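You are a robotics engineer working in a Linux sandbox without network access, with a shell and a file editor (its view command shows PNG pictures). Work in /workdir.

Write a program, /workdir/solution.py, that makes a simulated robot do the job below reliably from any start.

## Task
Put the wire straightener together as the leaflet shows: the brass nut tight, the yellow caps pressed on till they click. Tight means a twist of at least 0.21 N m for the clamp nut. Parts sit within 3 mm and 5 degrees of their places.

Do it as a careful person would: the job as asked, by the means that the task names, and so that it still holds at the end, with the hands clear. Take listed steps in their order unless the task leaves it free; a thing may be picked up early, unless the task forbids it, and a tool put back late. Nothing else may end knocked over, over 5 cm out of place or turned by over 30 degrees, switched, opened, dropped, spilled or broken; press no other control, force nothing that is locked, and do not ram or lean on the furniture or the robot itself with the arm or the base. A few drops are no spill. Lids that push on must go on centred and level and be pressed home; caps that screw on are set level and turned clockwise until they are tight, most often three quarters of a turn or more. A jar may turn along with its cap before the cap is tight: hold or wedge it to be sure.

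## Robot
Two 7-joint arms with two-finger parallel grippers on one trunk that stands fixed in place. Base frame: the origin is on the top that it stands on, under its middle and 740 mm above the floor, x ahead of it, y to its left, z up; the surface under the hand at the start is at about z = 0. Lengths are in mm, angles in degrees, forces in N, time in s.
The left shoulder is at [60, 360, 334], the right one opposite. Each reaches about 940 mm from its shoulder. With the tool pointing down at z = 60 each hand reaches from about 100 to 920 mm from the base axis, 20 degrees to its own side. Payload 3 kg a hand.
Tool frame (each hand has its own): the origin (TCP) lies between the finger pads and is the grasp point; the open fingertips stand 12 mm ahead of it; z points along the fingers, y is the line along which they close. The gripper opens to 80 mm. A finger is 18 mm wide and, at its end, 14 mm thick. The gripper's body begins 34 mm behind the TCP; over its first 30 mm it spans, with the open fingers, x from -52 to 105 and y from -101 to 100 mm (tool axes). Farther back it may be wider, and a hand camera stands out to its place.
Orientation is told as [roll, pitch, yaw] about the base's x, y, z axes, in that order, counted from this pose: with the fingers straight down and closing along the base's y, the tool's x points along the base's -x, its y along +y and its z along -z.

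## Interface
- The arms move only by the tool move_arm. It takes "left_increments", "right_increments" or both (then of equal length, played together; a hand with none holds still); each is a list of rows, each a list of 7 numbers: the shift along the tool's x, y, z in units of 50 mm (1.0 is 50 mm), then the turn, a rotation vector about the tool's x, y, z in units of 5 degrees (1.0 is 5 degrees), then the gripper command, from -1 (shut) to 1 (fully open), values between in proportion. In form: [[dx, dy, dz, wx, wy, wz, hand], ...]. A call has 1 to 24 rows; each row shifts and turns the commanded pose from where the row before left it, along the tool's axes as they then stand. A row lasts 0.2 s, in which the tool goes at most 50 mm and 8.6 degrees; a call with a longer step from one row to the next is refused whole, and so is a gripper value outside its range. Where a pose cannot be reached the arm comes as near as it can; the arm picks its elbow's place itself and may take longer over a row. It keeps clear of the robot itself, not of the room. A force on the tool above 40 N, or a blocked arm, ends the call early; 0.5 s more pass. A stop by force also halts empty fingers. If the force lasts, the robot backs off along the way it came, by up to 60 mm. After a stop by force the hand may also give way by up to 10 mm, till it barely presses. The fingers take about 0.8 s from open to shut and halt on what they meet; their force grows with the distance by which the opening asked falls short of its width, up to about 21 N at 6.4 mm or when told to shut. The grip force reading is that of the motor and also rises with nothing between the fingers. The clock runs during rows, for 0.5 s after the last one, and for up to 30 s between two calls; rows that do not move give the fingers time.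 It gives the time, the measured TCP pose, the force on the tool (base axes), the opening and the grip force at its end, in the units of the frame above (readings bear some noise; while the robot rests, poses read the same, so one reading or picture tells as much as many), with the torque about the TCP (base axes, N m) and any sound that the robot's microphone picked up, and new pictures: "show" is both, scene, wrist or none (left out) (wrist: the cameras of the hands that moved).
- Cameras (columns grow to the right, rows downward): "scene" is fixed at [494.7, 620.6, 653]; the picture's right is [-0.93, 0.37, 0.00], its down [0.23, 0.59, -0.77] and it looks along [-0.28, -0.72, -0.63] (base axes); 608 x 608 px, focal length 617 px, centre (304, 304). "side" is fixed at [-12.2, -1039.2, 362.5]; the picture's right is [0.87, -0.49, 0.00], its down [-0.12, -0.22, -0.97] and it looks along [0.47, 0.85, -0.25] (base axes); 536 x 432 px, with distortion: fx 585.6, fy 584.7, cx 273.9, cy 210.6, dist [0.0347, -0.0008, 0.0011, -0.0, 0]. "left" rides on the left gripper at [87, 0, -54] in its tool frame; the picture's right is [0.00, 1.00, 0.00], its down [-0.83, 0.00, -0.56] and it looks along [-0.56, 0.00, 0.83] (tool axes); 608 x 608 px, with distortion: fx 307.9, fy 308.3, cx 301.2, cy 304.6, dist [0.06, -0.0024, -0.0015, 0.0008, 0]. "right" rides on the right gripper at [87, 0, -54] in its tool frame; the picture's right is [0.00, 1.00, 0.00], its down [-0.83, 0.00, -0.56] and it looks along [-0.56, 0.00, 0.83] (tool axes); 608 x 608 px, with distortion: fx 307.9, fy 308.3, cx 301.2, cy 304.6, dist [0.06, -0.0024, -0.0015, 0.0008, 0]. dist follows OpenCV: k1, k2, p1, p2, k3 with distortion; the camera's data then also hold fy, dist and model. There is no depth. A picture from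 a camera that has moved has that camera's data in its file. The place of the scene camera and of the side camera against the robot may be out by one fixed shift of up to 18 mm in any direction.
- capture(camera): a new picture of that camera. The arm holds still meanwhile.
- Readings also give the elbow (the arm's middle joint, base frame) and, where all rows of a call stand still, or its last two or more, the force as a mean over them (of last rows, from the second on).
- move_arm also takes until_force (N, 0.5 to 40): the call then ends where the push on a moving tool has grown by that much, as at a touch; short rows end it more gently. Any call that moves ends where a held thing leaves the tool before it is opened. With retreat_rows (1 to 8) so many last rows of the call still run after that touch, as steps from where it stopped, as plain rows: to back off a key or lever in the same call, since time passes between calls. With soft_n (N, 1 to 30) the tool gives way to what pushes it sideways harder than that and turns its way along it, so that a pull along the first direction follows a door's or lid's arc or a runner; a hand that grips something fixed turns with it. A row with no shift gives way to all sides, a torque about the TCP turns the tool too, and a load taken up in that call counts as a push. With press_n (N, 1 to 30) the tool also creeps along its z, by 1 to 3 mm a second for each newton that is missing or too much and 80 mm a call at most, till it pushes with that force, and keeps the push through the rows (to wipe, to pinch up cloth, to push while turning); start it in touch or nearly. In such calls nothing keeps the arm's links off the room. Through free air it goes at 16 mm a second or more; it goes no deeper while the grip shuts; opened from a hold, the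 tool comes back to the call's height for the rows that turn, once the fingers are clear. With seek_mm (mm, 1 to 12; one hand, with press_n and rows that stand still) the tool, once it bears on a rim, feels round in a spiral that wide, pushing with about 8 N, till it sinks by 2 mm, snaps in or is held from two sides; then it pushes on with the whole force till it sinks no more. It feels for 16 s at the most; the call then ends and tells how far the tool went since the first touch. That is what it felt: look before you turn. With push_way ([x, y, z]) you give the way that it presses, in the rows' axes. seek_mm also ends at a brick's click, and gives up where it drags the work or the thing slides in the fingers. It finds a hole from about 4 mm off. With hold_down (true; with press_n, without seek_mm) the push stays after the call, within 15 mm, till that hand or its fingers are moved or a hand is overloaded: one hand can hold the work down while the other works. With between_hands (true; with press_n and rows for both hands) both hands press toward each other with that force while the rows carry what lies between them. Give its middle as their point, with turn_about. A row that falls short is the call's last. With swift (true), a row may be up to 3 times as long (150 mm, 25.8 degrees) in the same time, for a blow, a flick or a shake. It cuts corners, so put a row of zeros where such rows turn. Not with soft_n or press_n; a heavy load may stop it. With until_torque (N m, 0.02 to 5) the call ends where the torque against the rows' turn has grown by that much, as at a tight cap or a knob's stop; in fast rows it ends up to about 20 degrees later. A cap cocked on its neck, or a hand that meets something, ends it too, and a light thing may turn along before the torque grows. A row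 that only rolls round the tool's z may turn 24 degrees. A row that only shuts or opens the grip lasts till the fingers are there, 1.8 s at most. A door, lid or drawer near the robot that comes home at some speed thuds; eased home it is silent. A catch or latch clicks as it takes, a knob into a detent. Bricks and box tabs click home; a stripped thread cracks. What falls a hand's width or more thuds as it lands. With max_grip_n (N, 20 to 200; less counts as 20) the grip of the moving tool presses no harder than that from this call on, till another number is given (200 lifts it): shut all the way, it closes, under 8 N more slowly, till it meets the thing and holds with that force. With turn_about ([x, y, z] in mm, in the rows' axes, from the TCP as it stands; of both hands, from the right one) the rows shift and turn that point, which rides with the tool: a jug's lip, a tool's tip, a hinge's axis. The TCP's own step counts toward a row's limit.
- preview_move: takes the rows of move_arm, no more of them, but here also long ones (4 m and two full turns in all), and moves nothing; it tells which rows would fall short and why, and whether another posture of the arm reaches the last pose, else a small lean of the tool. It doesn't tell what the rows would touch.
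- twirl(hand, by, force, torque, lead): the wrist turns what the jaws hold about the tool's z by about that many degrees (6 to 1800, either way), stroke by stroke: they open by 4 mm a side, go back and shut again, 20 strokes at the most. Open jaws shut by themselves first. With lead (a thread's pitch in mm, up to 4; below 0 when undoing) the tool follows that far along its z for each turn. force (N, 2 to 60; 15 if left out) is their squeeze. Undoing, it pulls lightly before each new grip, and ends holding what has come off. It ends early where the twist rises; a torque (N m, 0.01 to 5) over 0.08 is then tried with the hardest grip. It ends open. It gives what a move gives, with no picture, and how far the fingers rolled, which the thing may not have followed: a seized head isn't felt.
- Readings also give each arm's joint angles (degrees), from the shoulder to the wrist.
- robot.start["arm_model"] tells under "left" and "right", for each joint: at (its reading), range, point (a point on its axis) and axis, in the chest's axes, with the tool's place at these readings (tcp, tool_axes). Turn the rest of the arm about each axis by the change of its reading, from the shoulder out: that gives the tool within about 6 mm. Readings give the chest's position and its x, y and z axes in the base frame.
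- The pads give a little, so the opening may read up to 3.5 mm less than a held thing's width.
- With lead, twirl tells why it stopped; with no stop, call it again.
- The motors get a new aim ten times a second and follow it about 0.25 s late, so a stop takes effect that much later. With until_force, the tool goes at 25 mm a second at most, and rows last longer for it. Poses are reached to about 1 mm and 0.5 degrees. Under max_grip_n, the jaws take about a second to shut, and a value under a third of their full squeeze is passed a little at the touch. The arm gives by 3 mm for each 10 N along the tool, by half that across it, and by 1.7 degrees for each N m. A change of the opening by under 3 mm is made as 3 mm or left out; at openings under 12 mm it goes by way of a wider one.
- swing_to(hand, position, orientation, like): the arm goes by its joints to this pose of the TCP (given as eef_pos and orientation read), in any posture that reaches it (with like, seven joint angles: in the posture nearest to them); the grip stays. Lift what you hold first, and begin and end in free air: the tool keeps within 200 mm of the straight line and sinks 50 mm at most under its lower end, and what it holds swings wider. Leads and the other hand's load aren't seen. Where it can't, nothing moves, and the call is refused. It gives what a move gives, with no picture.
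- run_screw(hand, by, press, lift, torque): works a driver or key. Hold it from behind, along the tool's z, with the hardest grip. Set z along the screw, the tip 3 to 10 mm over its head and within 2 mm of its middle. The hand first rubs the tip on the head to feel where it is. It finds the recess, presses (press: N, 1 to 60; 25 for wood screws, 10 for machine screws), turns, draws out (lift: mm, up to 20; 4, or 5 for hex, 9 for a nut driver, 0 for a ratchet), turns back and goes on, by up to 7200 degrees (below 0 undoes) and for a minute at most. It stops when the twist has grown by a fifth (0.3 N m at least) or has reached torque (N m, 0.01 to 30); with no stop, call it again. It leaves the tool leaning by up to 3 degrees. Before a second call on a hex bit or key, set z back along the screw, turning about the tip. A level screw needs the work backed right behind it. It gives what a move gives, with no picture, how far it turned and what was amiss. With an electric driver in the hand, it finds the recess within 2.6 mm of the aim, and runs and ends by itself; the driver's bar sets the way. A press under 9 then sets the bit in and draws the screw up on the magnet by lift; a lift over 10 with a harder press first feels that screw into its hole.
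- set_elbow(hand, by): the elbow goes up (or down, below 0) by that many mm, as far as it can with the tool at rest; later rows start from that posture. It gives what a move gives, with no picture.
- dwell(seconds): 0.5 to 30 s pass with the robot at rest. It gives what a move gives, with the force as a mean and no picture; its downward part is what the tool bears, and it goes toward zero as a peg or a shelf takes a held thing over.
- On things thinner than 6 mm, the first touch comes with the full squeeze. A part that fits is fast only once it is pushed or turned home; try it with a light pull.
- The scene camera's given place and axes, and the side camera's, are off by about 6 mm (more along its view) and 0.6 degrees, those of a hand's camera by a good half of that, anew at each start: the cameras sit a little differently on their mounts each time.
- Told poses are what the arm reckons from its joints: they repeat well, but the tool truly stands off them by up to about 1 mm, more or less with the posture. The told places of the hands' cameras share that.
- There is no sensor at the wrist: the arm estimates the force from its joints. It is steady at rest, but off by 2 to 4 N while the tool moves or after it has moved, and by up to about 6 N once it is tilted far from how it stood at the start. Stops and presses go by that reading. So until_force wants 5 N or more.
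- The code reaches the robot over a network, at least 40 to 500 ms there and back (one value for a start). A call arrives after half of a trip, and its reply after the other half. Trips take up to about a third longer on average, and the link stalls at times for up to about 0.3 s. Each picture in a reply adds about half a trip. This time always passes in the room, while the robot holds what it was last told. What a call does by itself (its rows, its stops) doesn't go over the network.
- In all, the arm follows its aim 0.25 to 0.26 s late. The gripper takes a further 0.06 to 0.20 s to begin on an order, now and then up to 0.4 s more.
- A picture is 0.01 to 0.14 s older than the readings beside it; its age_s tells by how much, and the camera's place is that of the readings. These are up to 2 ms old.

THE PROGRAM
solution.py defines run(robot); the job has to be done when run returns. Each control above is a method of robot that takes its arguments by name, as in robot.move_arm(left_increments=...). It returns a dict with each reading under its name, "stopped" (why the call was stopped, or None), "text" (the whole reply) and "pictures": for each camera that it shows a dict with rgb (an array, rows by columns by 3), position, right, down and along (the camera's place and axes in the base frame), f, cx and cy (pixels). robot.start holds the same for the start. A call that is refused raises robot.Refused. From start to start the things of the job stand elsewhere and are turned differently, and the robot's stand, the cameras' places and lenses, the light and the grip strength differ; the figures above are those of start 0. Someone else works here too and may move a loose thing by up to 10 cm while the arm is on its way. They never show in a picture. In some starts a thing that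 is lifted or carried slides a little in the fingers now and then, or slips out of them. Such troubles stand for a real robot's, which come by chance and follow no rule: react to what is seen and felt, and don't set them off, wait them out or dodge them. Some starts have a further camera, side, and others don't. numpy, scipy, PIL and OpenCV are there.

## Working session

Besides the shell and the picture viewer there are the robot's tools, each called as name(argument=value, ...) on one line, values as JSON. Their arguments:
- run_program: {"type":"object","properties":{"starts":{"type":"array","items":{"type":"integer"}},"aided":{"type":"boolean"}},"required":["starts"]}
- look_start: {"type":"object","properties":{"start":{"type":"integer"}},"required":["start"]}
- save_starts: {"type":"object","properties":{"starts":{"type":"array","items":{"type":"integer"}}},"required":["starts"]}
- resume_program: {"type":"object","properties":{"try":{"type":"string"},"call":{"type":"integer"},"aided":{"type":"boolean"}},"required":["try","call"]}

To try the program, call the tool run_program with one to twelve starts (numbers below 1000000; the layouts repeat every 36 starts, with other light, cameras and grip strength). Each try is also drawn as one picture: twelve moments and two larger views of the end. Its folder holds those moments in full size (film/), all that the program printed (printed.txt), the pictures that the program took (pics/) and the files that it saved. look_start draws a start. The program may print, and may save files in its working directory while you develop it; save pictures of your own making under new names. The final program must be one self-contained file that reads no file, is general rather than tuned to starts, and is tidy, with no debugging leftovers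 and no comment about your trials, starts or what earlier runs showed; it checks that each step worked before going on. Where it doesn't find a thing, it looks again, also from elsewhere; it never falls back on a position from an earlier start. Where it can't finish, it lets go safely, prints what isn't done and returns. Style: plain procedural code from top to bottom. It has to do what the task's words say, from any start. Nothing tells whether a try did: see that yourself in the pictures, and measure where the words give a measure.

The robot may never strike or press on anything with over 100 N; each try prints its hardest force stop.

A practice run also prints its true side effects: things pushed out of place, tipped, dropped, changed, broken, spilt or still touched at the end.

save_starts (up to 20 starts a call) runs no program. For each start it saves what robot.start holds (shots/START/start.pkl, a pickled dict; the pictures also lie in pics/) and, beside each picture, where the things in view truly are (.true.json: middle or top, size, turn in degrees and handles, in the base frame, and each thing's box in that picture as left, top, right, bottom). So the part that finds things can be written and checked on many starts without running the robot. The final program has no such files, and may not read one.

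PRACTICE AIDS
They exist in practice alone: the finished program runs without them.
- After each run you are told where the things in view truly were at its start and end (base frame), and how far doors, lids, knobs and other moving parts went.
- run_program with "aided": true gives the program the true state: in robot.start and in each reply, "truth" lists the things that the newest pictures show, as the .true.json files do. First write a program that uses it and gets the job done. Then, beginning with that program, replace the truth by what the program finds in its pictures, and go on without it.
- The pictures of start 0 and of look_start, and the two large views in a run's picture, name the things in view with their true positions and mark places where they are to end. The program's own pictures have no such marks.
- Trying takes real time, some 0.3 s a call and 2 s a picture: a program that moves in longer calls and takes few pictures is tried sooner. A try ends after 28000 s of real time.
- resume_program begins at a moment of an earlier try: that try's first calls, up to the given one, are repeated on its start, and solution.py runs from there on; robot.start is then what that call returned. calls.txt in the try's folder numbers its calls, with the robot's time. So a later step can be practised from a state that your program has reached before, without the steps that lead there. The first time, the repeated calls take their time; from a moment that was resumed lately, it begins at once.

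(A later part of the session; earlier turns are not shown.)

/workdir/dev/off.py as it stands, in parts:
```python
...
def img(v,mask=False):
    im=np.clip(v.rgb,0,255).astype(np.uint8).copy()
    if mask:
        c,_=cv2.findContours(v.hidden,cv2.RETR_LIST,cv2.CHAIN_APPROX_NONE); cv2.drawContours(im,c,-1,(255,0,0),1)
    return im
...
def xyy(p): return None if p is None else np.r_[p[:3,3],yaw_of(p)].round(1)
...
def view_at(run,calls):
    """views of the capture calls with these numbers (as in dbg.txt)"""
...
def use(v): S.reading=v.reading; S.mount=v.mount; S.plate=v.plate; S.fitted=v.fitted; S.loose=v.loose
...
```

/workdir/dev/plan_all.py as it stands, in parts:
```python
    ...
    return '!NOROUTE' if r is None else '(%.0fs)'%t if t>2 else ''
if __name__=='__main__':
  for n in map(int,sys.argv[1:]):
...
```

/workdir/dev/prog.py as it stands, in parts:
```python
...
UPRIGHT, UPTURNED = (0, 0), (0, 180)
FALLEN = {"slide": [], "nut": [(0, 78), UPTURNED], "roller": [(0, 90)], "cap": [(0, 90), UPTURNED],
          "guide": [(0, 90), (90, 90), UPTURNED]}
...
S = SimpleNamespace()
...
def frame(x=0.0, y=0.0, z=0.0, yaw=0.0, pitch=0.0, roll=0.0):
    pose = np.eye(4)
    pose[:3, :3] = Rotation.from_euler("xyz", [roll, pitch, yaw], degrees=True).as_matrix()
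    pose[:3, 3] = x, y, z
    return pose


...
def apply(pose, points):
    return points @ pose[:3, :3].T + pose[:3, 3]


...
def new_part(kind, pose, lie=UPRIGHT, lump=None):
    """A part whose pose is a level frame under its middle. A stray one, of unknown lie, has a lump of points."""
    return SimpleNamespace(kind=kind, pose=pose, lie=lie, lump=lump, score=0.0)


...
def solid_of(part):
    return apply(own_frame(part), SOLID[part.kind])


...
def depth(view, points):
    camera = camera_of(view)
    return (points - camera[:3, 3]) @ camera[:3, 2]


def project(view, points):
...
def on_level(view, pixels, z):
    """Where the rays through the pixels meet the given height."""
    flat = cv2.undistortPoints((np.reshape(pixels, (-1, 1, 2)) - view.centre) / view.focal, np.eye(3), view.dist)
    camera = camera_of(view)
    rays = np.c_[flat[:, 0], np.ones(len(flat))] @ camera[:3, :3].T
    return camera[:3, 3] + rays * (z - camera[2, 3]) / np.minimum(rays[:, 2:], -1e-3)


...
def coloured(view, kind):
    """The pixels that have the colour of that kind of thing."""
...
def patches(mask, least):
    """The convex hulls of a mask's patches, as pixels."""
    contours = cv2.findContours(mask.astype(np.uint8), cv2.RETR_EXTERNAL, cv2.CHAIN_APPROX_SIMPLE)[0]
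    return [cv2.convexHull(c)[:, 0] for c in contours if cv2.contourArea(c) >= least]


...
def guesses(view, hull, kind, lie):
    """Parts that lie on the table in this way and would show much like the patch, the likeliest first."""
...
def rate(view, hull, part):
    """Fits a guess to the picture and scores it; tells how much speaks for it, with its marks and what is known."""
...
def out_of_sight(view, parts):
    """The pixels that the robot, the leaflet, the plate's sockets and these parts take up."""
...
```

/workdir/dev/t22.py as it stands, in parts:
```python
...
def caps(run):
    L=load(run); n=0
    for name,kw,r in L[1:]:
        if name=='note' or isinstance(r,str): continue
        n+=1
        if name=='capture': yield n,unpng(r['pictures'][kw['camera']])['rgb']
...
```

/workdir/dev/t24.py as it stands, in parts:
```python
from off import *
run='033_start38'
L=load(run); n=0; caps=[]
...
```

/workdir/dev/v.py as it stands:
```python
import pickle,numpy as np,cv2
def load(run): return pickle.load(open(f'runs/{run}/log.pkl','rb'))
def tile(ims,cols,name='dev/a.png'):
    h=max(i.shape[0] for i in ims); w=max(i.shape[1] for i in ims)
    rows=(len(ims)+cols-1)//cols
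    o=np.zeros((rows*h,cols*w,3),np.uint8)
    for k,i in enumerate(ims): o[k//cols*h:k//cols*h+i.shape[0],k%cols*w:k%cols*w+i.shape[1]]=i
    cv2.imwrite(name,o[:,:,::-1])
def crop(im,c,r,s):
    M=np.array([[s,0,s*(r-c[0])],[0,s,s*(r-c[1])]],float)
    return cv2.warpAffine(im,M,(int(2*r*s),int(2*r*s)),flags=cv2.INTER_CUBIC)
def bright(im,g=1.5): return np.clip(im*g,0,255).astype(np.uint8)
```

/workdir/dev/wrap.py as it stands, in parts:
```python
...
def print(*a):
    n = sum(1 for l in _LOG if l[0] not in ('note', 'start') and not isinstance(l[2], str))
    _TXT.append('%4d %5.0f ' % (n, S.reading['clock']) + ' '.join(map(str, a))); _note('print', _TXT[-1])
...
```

View /workdir/dev/a.png

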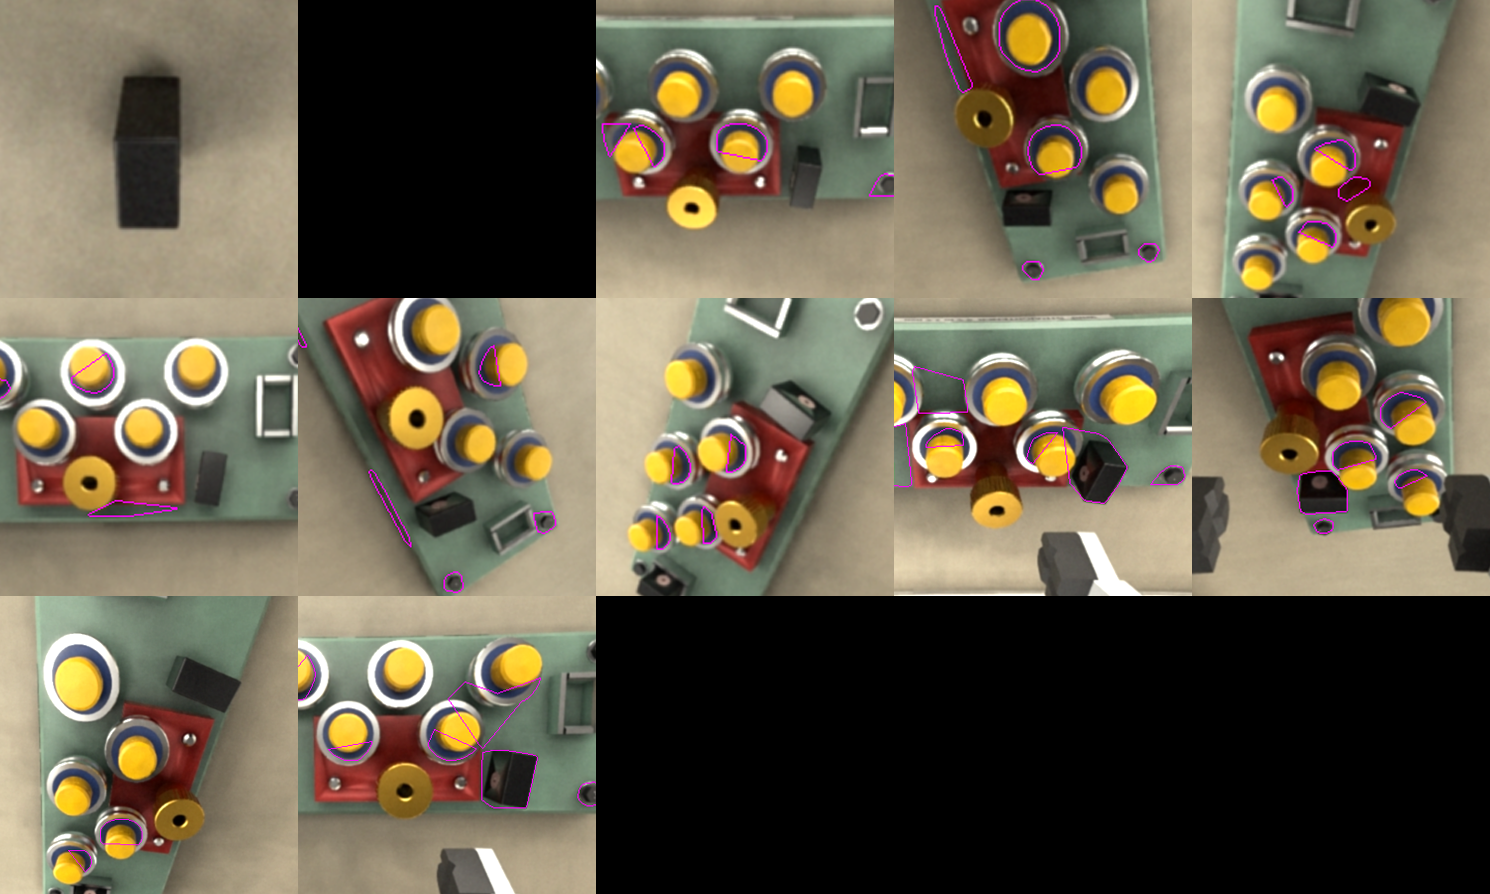

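```bash
cd /workdir && export OMP_NUM_THREADS=1 && cat > dev/t25.py <<'E'
from off import *
def capcalls(run,a,b):
    n=0; caps=[]
    for name,kw,r in load(run)[1:]:
        if name=='note' or isinstance(r,str): continue
        n+=1
        if name=='capture' and a<=n<=b: caps.append(n)
    return caps
if __name__=='__main__':
    run='033_start41'; caps=capcalls(run,360,436); print(caps)
    V=view_at(run,caps); ims=[]
    for n,v in zip(caps,V):
        use(v); P=np.array([241,104,20.]); c=project(v,P); d=depth(v,P)
        if d<20 or not (0<c[0]<608 and 0<c[1]<608): continue
        r=55*308/d; im=bright(img(v),1.3)
        p=new_part('roller',frame(241,104,0,-82),(0,90)); h=cv2.convexHull(project(v,apply(p.pose,solid_of(p))).round().astype(np.int32)); cv2.polylines(im,[h],True,(255,0,255),1)
        im=np.ascontiguousarray(crop(im,c,r,130/r)[:258,:258]); cv2.putText(im,str(n),(5,20),0,0.7,(255,255,0),2); ims.append(im)
    tile(ims,6)
    v,=view_at('033_start38',[627]); use(v); S.refuted=[]
    print([(p.kind,xyy(p.pose),p.score) for p in S.loose])
    taken=out_of_sight(v,S.fitted)
    for hull in patches(coloured(v,'guide')&(taken==0),25):
        x=on_level(v,hull.mean(0),10)[0]
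        if np.hypot(x[0]-264,x[1]-386)<40:
            for lie in [UPRIGHT]+FALLEN['guide']:
                for p in guesses(v,hull,'guide',lie): m=rate(v,hull,p); print(lie,xyy(p.pose),round(p.score,2),round(m,2))
E
python3 dev/t25.py
```

```text
[363, 367, 371, 377, 379, 390, 392, 399, 407, 409, 419, 421, 426, 428, 435]
[('guide', array([266.4, 378.3,   0. , 106.3]), np.float64(0.8117455727734242))]
(0, 0) [264.1 385.9   0.  105.8] 0.73 0.85
(0, 0) [264.2 385.9   0.  105.9] 0.85 0.97
(0, 0) [264.2 388.3   0.   93.1] 0.3 0.0
(0, 0) [264.6 385.6   0.  121. ] 0.13 0.0
(0, 0) [264.8 386.5   0.   61.7] 0.05 0.0
(0, 0) [264.4 386.1   0.  153.3] 0.04 0.0
(0, 90) [258.4 384.3   0.   -5.2] 0.05 0.0
(0, 90) [258.2 384.6   0.  172.6] 0.05 0.0
(0, 90) [259.  385.6   0.   36.5] 0.04 0.0
(0, 90) [ 259.3  385.8    0.  -144.7] 0.04 0.0
(0, 90) [258.4 386.    0.  157.4] 0.03 0.0
(0, 90) [259.5 385.6   0.  -14.6] 0.03 0.0
(90, 90) [262.4 385.4   0.   15.5] 0.65 0.55
(90, 90) [ 261.3  385.2    0.  -164.1] 0.61 0.51
(90, 90) [262.1 385.5   0.   14.6] 0.74 0.64
(90, 90) [ 261.2  385.5    0.  -165.5] 0.67 0.57
(90, 90) [262.3 385.6   0.   16.3] 0.55 0.45
(90, 90) [ 261.3  385.3    0.  -163.5] 0.58 0.48
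(0, 180) [264.1 385.9   0.  105.8] 0.86 0.0
(0, 180) [264.1 385.9   0.  105.9] 0.86 0.0
(0, 180) [263.9 388.2   0.   93.1] 0.24 0.0
(0, 180) [264.7 385.4   0.  132.9] 0.07 0.0
(0, 180) [264.1 386.8   0.   60.8] 0.05 0.0
(0, 180) [264.  385.9   0.  152.9] 0.05 0.0
```

View /workdir/dev/a.png

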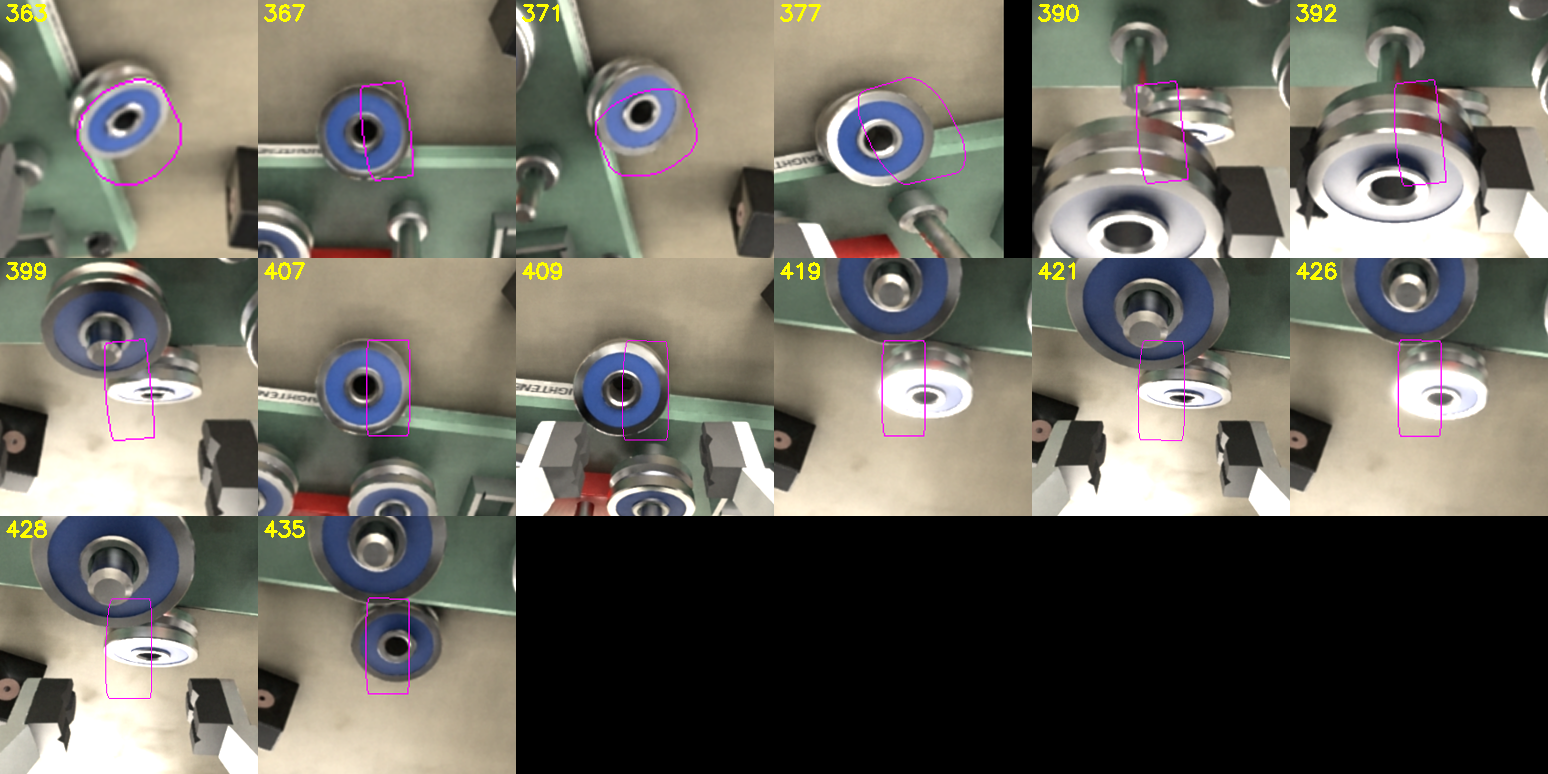

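```bash
cd /workdir && wc -l src/*.py && cat src/10_head.py src/20_arm.py
```

```text
  151 src/10_head.py
  340 src/20_arm.py
  235 src/30_see.py
  226 src/40_find.py
   88 src/50_survey.py
  200 src/60_plan.py
  253 src/70_handle.py
  135 src/90_run.py
 1628 total
"""Assembles the wire straightener in the leaflet's order.

Slide, clamp nut, three rollers on the plate, two on the slide, five caps, two wire guides.
Lengths are in mm and angles in degrees; a pose is a 4 x 4 matrix in the base frame.
"""
from types import SimpleNamespace

import cv2
import numpy as np
from scipy.ndimage import label, map_coordinates
from scipy.optimize import least_squares
from scipy.spatial.distance import cdist
from scipy.spatial.transform import Rotation

HANDS = ("left", "right")
OTHER = {"left": "right", "right": "left"}
SIDE = {"left": 1.0, "right": -1.0}

# The plate's frame lies on the table under its middle, y along it, x toward the slide's pins.
PLATE_TOP = 16.0
PLATE_STUDS = [(-31.5, y) for y in (-64.0, 0.0, 64.0)]
SLIDE_STUDS = [(4.5, y) for y in (-32.0, 32.0)]
PINS = [(37.5, y) for y in (-42.0, 0.0, 42.0)]
SOCKETS = [(-13.5, y) for y in (-118.0, 118.0)]
BOLTS = [(x, y) for x in (-48.5, 48.5) for y in (-135.4, 135.4)]

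# A part's frame lies in the middle of its underside.
HEIGHT = {"slide": 37.0, "nut": 36.0, "roller": 16.0, "cap": 15.0, "guide": 34.0}
COUNT = {"slide": 1, "nut": 1, "roller": 5, "cap": 5, "guide": 2}
ROUND = ("nut", "roller", "cap")

# How a part can lie: its turn about its own axis, and how far its top has then tipped toward +x.
UPRIGHT, UPTURNED = (0, 0), (0, 180)
FALLEN = {"slide": [], "nut": [(0, 78), UPTURNED], "roller": [(0, 90)], "cap": [(0, 90), UPTURNED],
          "guide": [(0, 90), (90, 90), UPTURNED]}

# The leaflet's steps: each part's seat in the plate's frame as x, y, z and yaw.
STEPS = ([("slide", (21.5, 0.0, PLATE_TOP, 0.0)), ("nut", (37.5, 0.0, 28.0, 0.0))]
         + [("roller", (x, y, 28.0, 0.0)) for x, y in PLATE_STUDS + SLIDE_STUDS]
         + [("cap", (x, y, 44.0, 0.0)) for x, y in PLATE_STUDS + SLIDE_STUDS]
         + [("guide", (x, y, PLATE_TOP, 90.0)) for x, y in SOCKETS])

LEAFLET_HALF_WIDTH, LEAFLET_DEPTH, LEAFLET_HEIGHT, LEAFLET_RUN = 210.0, 193.0, 265.0, 135.0

S = SimpleNamespace()


# ---------------------------------------------------------------- poses

def frame(x=0.0, y=0.0, z=0.0, yaw=0.0, pitch=0.0, roll=0.0):
    pose = np.eye(4)
    pose[:3, :3] = Rotation.from_euler("xyz", [roll, pitch, yaw], degrees=True).as_matrix()
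    pose[:3, 3] = x, y, z
    return pose


DOWN = frame(pitch=180)


def nudge(step):
    """The pose made of a shift and a rotation vector."""
    pose = np.eye(4)
    pose[:3, :3] = Rotation.from_rotvec(step[3:], degrees=True).as_matrix()
    pose[:3, 3] = step[:3]
    return pose


def step_between(a, b):
    """Shift and rotation vector that lead from a to b, in the axes of a."""
    d = np.linalg.inv(a) @ b
    return np.r_[d[:3, 3], Rotation.from_matrix(d[:3, :3]).as_rotvec(degrees=True)]


def apply(pose, points):
    return points @ pose[:3, :3].T + pose[:3, 3]


def raised(pose, by):
    return frame(z=by) @ pose


def yaw_of(pose):
    return np.degrees(np.arctan2(-pose[0, 1], pose[1, 1]))


def wrap(angle, period=360.0):
    return (angle + period / 2) % period - period / 2


def apart(a, b):
    return np.linalg.norm(a[:2, 3] - b[:2, 3])


def ring(x, y, z, radius, n=32):
    a = np.linspace(0, 2 * np.pi, n, endpoint=False)
    return np.c_[x + radius * np.cos(a), y + radius * np.sin(a), np.full(n, z)]


def grid(*axes):
    return np.stack(np.meshgrid(*axes, indexing="ij"), -1).reshape(-1, len(axes)).astype(float)


def lathed(*rings, at=(0, 0)):
    return np.vstack([ring(*at, z, radius, 48) for z, radius in rings])


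# ---------------------------------------------------------------- parts

SOLID = {"slide": grid([-29, 29], [-56, 56], [0, 12]), "nut": lathed((0, 11.25), (20, 15.6), (36, 15.6)),
         "roller": lathed((0, 20), (16, 20)), "cap": lathed((0, 11), (15, 11)), "guide": grid([-8, 8], [-14, 14], [0, 34])}


def new_part(kind, pose, lie=UPRIGHT, lump=None):
    """A part whose pose is a level frame under its middle. A stray one, of unknown lie, has a lump of points."""
    return SimpleNamespace(kind=kind, pose=pose, lie=lie, lump=lump, score=0.0)


def is_stray(part):
    return part.lump is not None


def own_frame(part):
    """The part's own frame as seen from its pose."""
    turn = frame(pitch=part.lie[1]) @ frame(yaw=part.lie[0])
    corners = apply(turn, SOLID[part.kind])
    low, high = corners.min(0), corners.max(0)
    return frame(*-(low + high)[:2] / 2, -low[2]) @ turn


def solid_of(part):
    return apply(own_frame(part), SOLID[part.kind])


def on_its_side(lie):
    return lie not in (UPRIGHT, UPTURNED)


def turns_of(part):
    """The turns about the vertical after which a part looks the same."""
    if is_stray(part):
        return (0, 180)
    if part.kind == "slide" or on_its_side(part.lie):
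        return (0,)
    return range(0, 360, 15) if part.kind in ROUND else (0, 180)


def alike(a, b):
    """Whether two parts are of one kind and lie in the same way."""
    turn = min(abs(wrap(yaw_of(a.pose) + t - yaw_of(b.pose))) for t in turns_of(a))
    return a.kind == b.kind and a.lie == b.lie and turn < 45


# ---------------------------------------------------------------- kinematics

def forward(hand, q):
    """Tool poses, joint points and joint axes for rows of joint angles."""
    model = S.model[hand]
    angle = np.radians(np.atleast_2d(q) - model["at"])
    turn = np.tile(np.eye(3), (len(angle), 1, 1))
    shift = np.tile(S.chest, (len(angle), 1))
    points, axes = [], []
    for j, (point, axis) in enumerate(zip(model["point"], model["axis"])):
        points.append(turn @ point + shift)
        axes.append(turn @ axis)
        k = np.cross(np.eye(3), axis / np.linalg.norm(axis))
        a = angle[:, j, None, None]
        turn = turn @ (np.eye(3) + np.sin(a) * k + (1 - np.cos(a)) * (k @ k))
        shift = points[-1] - turn @ point
    tool = np.tile(np.eye(4), (len(angle), 1, 1))
    tool[:, :3, :3] = turn @ model["tool_axes"].T
    tool[:, :3, 3] = turn @ model["tcp"] + shift
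    return tool, np.stack(points, 1), np.stack(axes, 1)


def inverse(hand, q, goal, rounds=25, spare=4.0):
    """Moves each row of joint angles to the goal by least motion; tells which rows got there."""
    low, high = S.model[hand]["range"].T + [[spare], [-spare]]
    q = np.clip(np.atleast_2d(q), low, high)
    for _ in range(rounds + 1):
        tool, points, axes = forward(hand, q)
        turn = goal[..., :3, :3] @ tool[:, :3, :3].transpose(0, 2, 1)
        error = np.c_[(goal[..., :3, 3] - tool[:, :3, 3]) / 300, Rotation.from_matrix(turn).as_rotvec()]
        there = np.abs(error).max(1) < 1e-3
        if there.all():
            break
        columns = np.concatenate([np.cross(axes, tool[:, None, :3, 3] - points) / 300, axes], 2)
        for _ in range(2):
            square = columns.transpose(0, 2, 1) @ columns + 2e-4 * np.eye(6)
            step = np.degrees(columns @ np.linalg.solve(square, error[..., None]))[..., 0]
            stuck = ((q <= low) & (step < 0)) | ((q >= high) & (step > 0))
            columns = columns * ~stuck[..., None]
        q = np.clip(q + step / np.maximum(1, np.abs(step).max(1, keepdims=True) / 20), low, high)
    return q, there


def awkwardness(hand, q):
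    """Grows near the joints' ends and with a swung elbow or a flipped wrist."""
    low, high = S.model[hand]["range"].T
    cramped = np.maximum(0, 22 - np.minimum(q - low, high - q))
    swung = np.abs(np.sin(np.radians(q[:, 1])) * np.sin(np.radians(q[:, 2])))
    return (cramped ** 2).sum(1) / 10 + 40 * swung + 0.05 * np.abs(q[:, 2]) + 0.15 * np.abs(q[:, 4])


def postures(hand, goal):
    """Distinct joint angles that put the tool at the goal, the easiest first."""
    x, y = goal[:2, 3] - S.model[hand]["point"][0][:2]
    bearing = -SIDE[hand] * np.degrees(np.arctan2(y, x))
    seeds = [[0, 10, 0, 130, 0, 55], [0, 50, 0, 70, 0, 60]]
    for s in (1, -1):
        seeds += [[0, 20, 10 * s, 157, 145 * s, -8], [-20 * s, 20, 35 * s, 158, 145 * s, -15],
                  [0, 20, 12 * s, 160, 100 * s, -5], [-35 * s, 35, 45 * s, 130, -25 * s, 50],
                  [-55 * s, 55, 65 * s, 150, -60 * s, 45]]
    q = np.c_[seeds, np.zeros(len(seeds))]
    q[:, 6] = wrap(bearing + SIDE[hand] * yaw_of(goal) - q[:, 4] + 45) - 45
    q[:, 0] += bearing
    q, there = inverse(hand, q, goal)
    q = q[there]
    kept = []
    for row in q[np.argsort(awkwardness(hand, q))]:
        if all(np.abs(row - k).max() > 12 for k in kept):
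            kept.append(row)
    return kept


# ---------------------------------------------------------------- clearance

def hand_balls(opening):
    """The hand as balls (x, y, z, radius) in the tool frame."""
    half = opening / 2
    balls = [grid([-14, 0, 14], np.linspace(-95, 95, 18), [-44], [8]),
             grid([0], np.linspace(-80, 80, 7), [-64, -95], [24]),
             grid([-44], [-9, 9], [-58, -76], [10]), grid([-52], [-16, 16], [-50, -83], [3]),
             grid([0], [0], [-125, -165, -205, -250], [47]),
             [[0, -66, -138, 30], [65, 0, -79, 9], [48, 0, -87, 9]]]
    for s in (1, -1):
        balls += [grid([-6, 0, 6], [s * (half + 3), s * (half + 11)], [9, 2, -6], [3]),
                  grid([-4, 4], [s * (half + 14)], [-17], [7]), grid([-4, 4], [s * (half + 19)], [-29], [7]),
                  [[92, 11 * s, -60, 8], [100, 11 * s, -72, 8], [83, 11 * s, -66, 8]]]
    return np.vstack(balls)


def link_balls(points, axes):
    """Balls round the shoulder and upper arm, and round the elbow, forearm and wrist."""
    def ball(centre, radius):
        return np.c_[centre, np.full(len(centre), radius)]

    shoulder, elbow, wrist = points[:, 1], points[:, 3], points[:, 4]
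    upper = [ball(shoulder + k * axes[:, 1], 62) for k in (-70, 0, 70)]
    upper += [ball(shoulder + t * (points[:, 2] - shoulder), 66) for t in (0.25, 0.5, 0.75)]
    back = axes[:, 4] * np.sign(((elbow - wrist) * axes[:, 4]).sum(1, keepdims=True))
    lower = [ball(elbow + k * axes[:, 3], 62) for k in (-52, 52)]
    lower += [ball(wrist + k * back, 60) for k in (310, 250, 200)]
    lower += [ball(wrist + k * back + aside * axes[:, 5], radius)
              for k, aside, radius in ((140, 55, 48), (75, 78, 44), (0, 78, 52), (0, 8, 52))]
    return np.stack(upper, 1), np.stack(lower, 1)


def block(pose, x, y, half_x, half_y, radius, top):
    """An upright solid on the table: a rectangle widened by a radius."""
    return np.r_[apply(pose, np.array([x, y, 0.0]))[:2], yaw_of(pose), half_x, half_y, radius, pose[2, 3] + top]


def part_blocks(part):
    pose = part.pose
    if part.kind == "slide":
        return [block(pose, 0, 0, 29, 56, 0, 12)] + [block(pose, -17, y, 0, 0, 5, 37) for y in (-32, 32)]
    half_x, half_y, top = solid_of(part).max(0)
    if len(turns_of(part)) > 2:
        return [block(pose, 0, 0, 0, 0, half_x, top)]
    return [block(pose, 0, 0, half_x, half_y, 0, top)]


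def obstacles(but=None):
    """Everything low that stands on the table."""
    blocks = [block(np.eye(4), 0, 0, 0, 0, 50, 60), block(np.eye(4), -25, 0, 90, 22, 3, 110)]
    if S.plate is not None:
        blocks += [block(S.plate, 0, 0, 62.5, 150, 0, PLATE_TOP)]
        blocks += [block(S.plate, x, y, 0, 0, r, top) for x, y in PLATE_STUDS for r, top in ((5, 53), (10, 28))]
        blocks += [block(S.plate, x, y, 0, 0, 4, 40) for x, y in PINS]
        blocks += [block(S.plate, x, y, 19.5, 13.5, 0, 28) for x, y in SOCKETS]
        blocks += [block(S.plate, x, y, 0, 0, 8, 22) for x, y in BOLTS]
    for part in S.loose + S.fitted:
        if part is not but:
            blocks += part_blocks(part)
    return np.array(blocks)


def beside(points, solid):
    """How far points lie outside a block's ground plan."""
    x, y, yaw, half_x, half_y, radius, _ = solid
    local = np.abs((points[..., :2] - [x, y]) @ frame(yaw=yaw)[:2, :2]) - [half_x, half_y]
    return np.linalg.norm(np.maximum(local, 0), axis=-1) - radius


def gap_to_blocks(balls, blocks):
    gap = np.inf
    balls = balls[balls[:, 2] - balls[:, 3] < blocks[:, 6].max() + 30]
    for solid in blocks:
        near = balls[np.linalg.norm(balls[:, :2] - solid[:2], axis=1) - balls[:, 3] < solid[3:6].sum() + 30]
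        if len(near):
            outside = np.hypot(np.maximum(beside(near, solid), 0), np.maximum(near[:, 2] - solid[6], 0))
            gap = min(gap, (outside - near[:, 3]).min())
    return gap


def gap_to_leaflet(balls):
    """Until the leaflet is found, all that is lower than its top counts as taken."""
    if S.leaflet is None:
        return (balls[:, 2] - balls[:, 3] - LEAFLET_HEIGHT)[balls[:, 0] + balls[:, 3] > 380].min(initial=np.inf)
    x, y, z = apply(np.linalg.inv(S.leaflet), balls[:, :3]).T
    before = (z * LEAFLET_RUN - x * LEAFLET_HEIGHT) / np.hypot(LEAFLET_RUN, LEAFLET_HEIGHT)
    profile = np.max([before, z - LEAFLET_HEIGHT, x - LEAFLET_DEPTH], 0)
    outside = np.hypot(np.maximum(profile, 0), np.maximum(np.abs(y) - LEAFLET_HALF_WIDTH, 0))
    return (outside - balls[:, 3]).min()


def gap_to_trunk(balls):
    """To the zones that the robot keeps free round the feet of its arms and its mast."""
    feet = [block(np.eye(4), *S.model[h]["point"][0][:2], 0, 0, radius, top)
            for h in HANDS for radius, top in ((103, 190), (90, 330))]
    mast = np.hypot(balls[:, 0] + 0.11 * np.maximum(balls[:, 2] - 60, 0), balls[:, 1]) - 28 - balls[:, 3]
    return min(gap_to_blocks(balls, np.array(feet)), mast.min())


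def place_balls(tools, balls):
    """The balls as they stand at each of the tool's poses."""
    centres = balls[:, :3] @ tools[:, :3, :3].transpose(0, 2, 1) + tools[:, None, :3, 3]
    return np.dstack([centres, np.tile(balls[:, 3], (len(tools), 1))])


def gap_between(a, b):
    """The least distance between two sets of balls, posture by posture."""
    return (np.linalg.norm(a[:, :, None, :3] - b[:, None, :, :3], axis=3) - a[:, :, None, 3] - b[:, None, :, 3]).min()


def gap_to_things(balls, blocks):
    return min(gap_to_blocks(balls, blocks), gap_to_leaflet(balls) - 5, (balls[:, 2] - balls[:, 3]).min())


def arm_gaps(hand, q, balls, blocks, other):
    """How far an arm at rows of joint angles keeps from the things, and from the zones round the robot's own parts."""
    tools, points, axes = forward(hand, q)
    upper, lower = link_balls(points, axes)
    bulk = place_balls(tools, balls[balls[:, 3] > 7.5])
    low = np.hstack([lower, place_balls(tools, balls)]).reshape(-1, 4)
    mine, theirs = np.hstack([upper, lower, bulk]).reshape(-1, 4), whole_arm(OTHER[hand], other)
    between = (cdist(mine[:, :3], theirs[:, :3]) - mine[:, 3:] - theirs[:, 3]).min()
    robot = min(gap_to_trunk(low), between - 20, gap_between(bulk, upper) - 17, gap_between(lower[:, 5:], upper) - 10)
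    return np.array([gap_to_things(low, blocks), robot])


def whole_arm(hand, q):
    tools, points, axes = forward(hand, q)
    balls = hand_balls(80)
    return np.hstack([*link_balls(points, axes), place_balls(tools, balls[balls[:, 3] > 8])])[0]


# ---------------------------------------------------------------- moving

PARKED = np.array([10.0, -45, 0, 115, 0, 110, -20])
ROW_UNITS = np.array([50, 50, 50, 5, 5, 5])


def joints(hand):
    return np.array(S.reading[hand + "_joint angles"], float)


def tool_pose(hand):
    roll, pitch, yaw = S.reading[hand + "_orientation"]
    return frame(*S.reading[hand + "_eef_pos"], yaw, pitch, roll) @ DOWN


def width(hand):
    return S.reading[hand + "_gripper_width"]


def note_reply(reply):
    """Keeps a reply's readings and any click; returns why the call was stopped, if it was."""
    S.reading = reply
    S.clicked |= any(line.startswith("heard") and ("snap" in line or "click" in line)
                     for line in reply["text"].splitlines())
    if reply['stopped'] or 'heard' in reply['text']: print('      !', (reply['stopped'] or '')[:110], [l for l in reply['text'].splitlines() if l.startswith('heard')]) #D
    return reply["stopped"]


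def rows_for(hand, goal, stride):
    step = step_between(tool_pose(hand), goal)
    n = int(max(1, np.ceil(np.linalg.norm(step[:3]) / stride), np.ceil(np.linalg.norm(step[3:]) / 6)))
    turns = [Rotation.from_rotvec(step[3:] * i / n, degrees=True) for i in range(n)]
    return [np.r_[t.inv().apply(step[:3]), step[3:]] / n / ROW_UNITS for t in turns]


def play(hand, rows, **options):
    """Runs rows of shifts and turns with the present grip; returns why they stopped early, if so."""
    rows = [[float(v) for v in row] + [float(S.opening[hand] / 40 - 1)] for row in rows]
    for i in range(0, len(rows), 24):
        if note_reply(S.robot.move_arm(**{hand + "_increments": rows[i:i + 24]}, **options)):
            break
    return S.reading["stopped"]


def move(hand, goal, stride=20.0, **options):
    """Goes straight to a pose. A plain move that ends short, as one does after a push, is taken up again."""
    stopped = play(hand, rows_for(hand, goal, stride), **options)
    if not stopped and not options and np.linalg.norm(step_between(tool_pose(hand), goal)[:3]) > 2:
        stopped = play(hand, rows_for(hand, goal, stride))
    return stopped


def set_jaws(hand, opening):
    if opening != S.opening[hand]:
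        S.opening[hand] = opening
        play(hand, np.zeros((2, 6)))


def press(hand, force, rows=8, **options):
    return play(hand, np.zeros((rows, 6)), press_n=force, **options)


def subdivided(path, stride):
    """The postures after the first along a path, no farther apart than the stride."""
    legs = [np.linspace(a, b, int(np.abs(b - a).max() / stride) + 2)[1:] for a, b in zip(path, path[1:])]
    return np.vstack(legs)


def stopover(hand, q, spread):
    """A posture near q, higher and shifted at random."""
    shift = frame(*S.random.normal(0, 110 * spread, 2), 25 + 200 * spread * S.random.random())
    goal = shift @ forward(hand, q)[0][0]
    return inverse(hand, q + S.random.normal(0, 14 * spread, 7), goal, rounds=4, spare=10)[0][0]


def shunned(hand, q):
    """Whether one of these postures is near one that the arm could not get to."""
    return any(h == hand and (np.abs(np.atleast_2d(q) - failed).max(1) < 10).any() for h, failed in S.shunned)


def find_route(hand, start, end, balls, tries=250):
    """Clear waypoints between two postures: direct if possible, else by stopovers."""
    blocks, other = obstacles(), joints(OTHER[hand])
    wanted = np.minimum([8, 0], arm_gaps(hand, np.array([start, end]), balls, blocks, other) - 0.5)
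    for attempt in range(tries):
        shares = [[], [0.5], [0.0, 1.0]][attempt] if attempt < 3 else np.sort(S.random.random(attempt % 2 + 1))
        stops = [stopover(hand, start + share * (end - start), min(1, attempt / 40)) for share in shares]
        corners = [start, *stops, end]
        route = subdivided(corners, 30)
        if not shunned(hand, route[:-1]) and all((arm_gaps(hand, path, balls, blocks, other) >= wanted).all()
                                                 for path in (route, subdivided(corners, 1.5))):
            return route
    return None


def swing(hand, q):
    """Goes to a posture nearby: by the joints or, where that is refused, by the tool's poses on the same way."""
    tools = forward(hand, subdivided([joints(hand), q], 1.5))[0]
    angles = Rotation.from_matrix((tools[-1] @ DOWN)[:3, :3]).as_euler("xyz", degrees=True)
    try:
        note_reply(S.robot.swing_to(hand=hand, position=tools[-1, :3, 3].tolist(), orientation=angles.tolist(),
                                    like=q.tolist()))
    except S.robot.Refused:
        play(hand, [step_between(a, b) / ROW_UNITS for a, b in zip([tool_pose(hand), *tools], tools)])
    return not S.reading["stopped"] and np.abs(step_between(tool_pose(hand), tools[-1])).max() < 4


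def travel(hand, q):
    """Takes the arm, with what it holds, to a posture by a clear route."""
    balls = np.vstack([hand_balls(width(hand))] + [load_of(part) for part in S.held if part.hand == hand])
    for _ in range(3):
        if np.abs(joints(hand) - q).max() < 1:
            return True
        route = find_route(hand, joints(hand), q, balls)
        failed = q if route is None else next((waypoint for waypoint in route if not swing(hand, waypoint)), None)
        if failed is None or not all(map(holding, S.held)):
            return failed is None
        print('    way barred', route is None, failed.round()) #D
        S.shunned.append((hand, failed))
        if shunned(hand, q):
            break
    return False


def park(hand):
    return np.abs(joints(hand) - PARKED).max() < 8 or travel(hand, PARKED)


def go_to(hand, goal):
    """Takes the empty hand to a pose in free air, with the other arm out of the way."""
    park(OTHER[hand])
    balls, blocks, other = hand_balls(width(hand)), obstacles(), joints(OTHER[hand])
    return any((arm_gaps(hand, q, balls, blocks, other) >= [10, 0]).all() and travel(hand, q)
               for q in postures(hand, goal)[:3] if awkwardness(hand, q[None])[0] < 90)
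```

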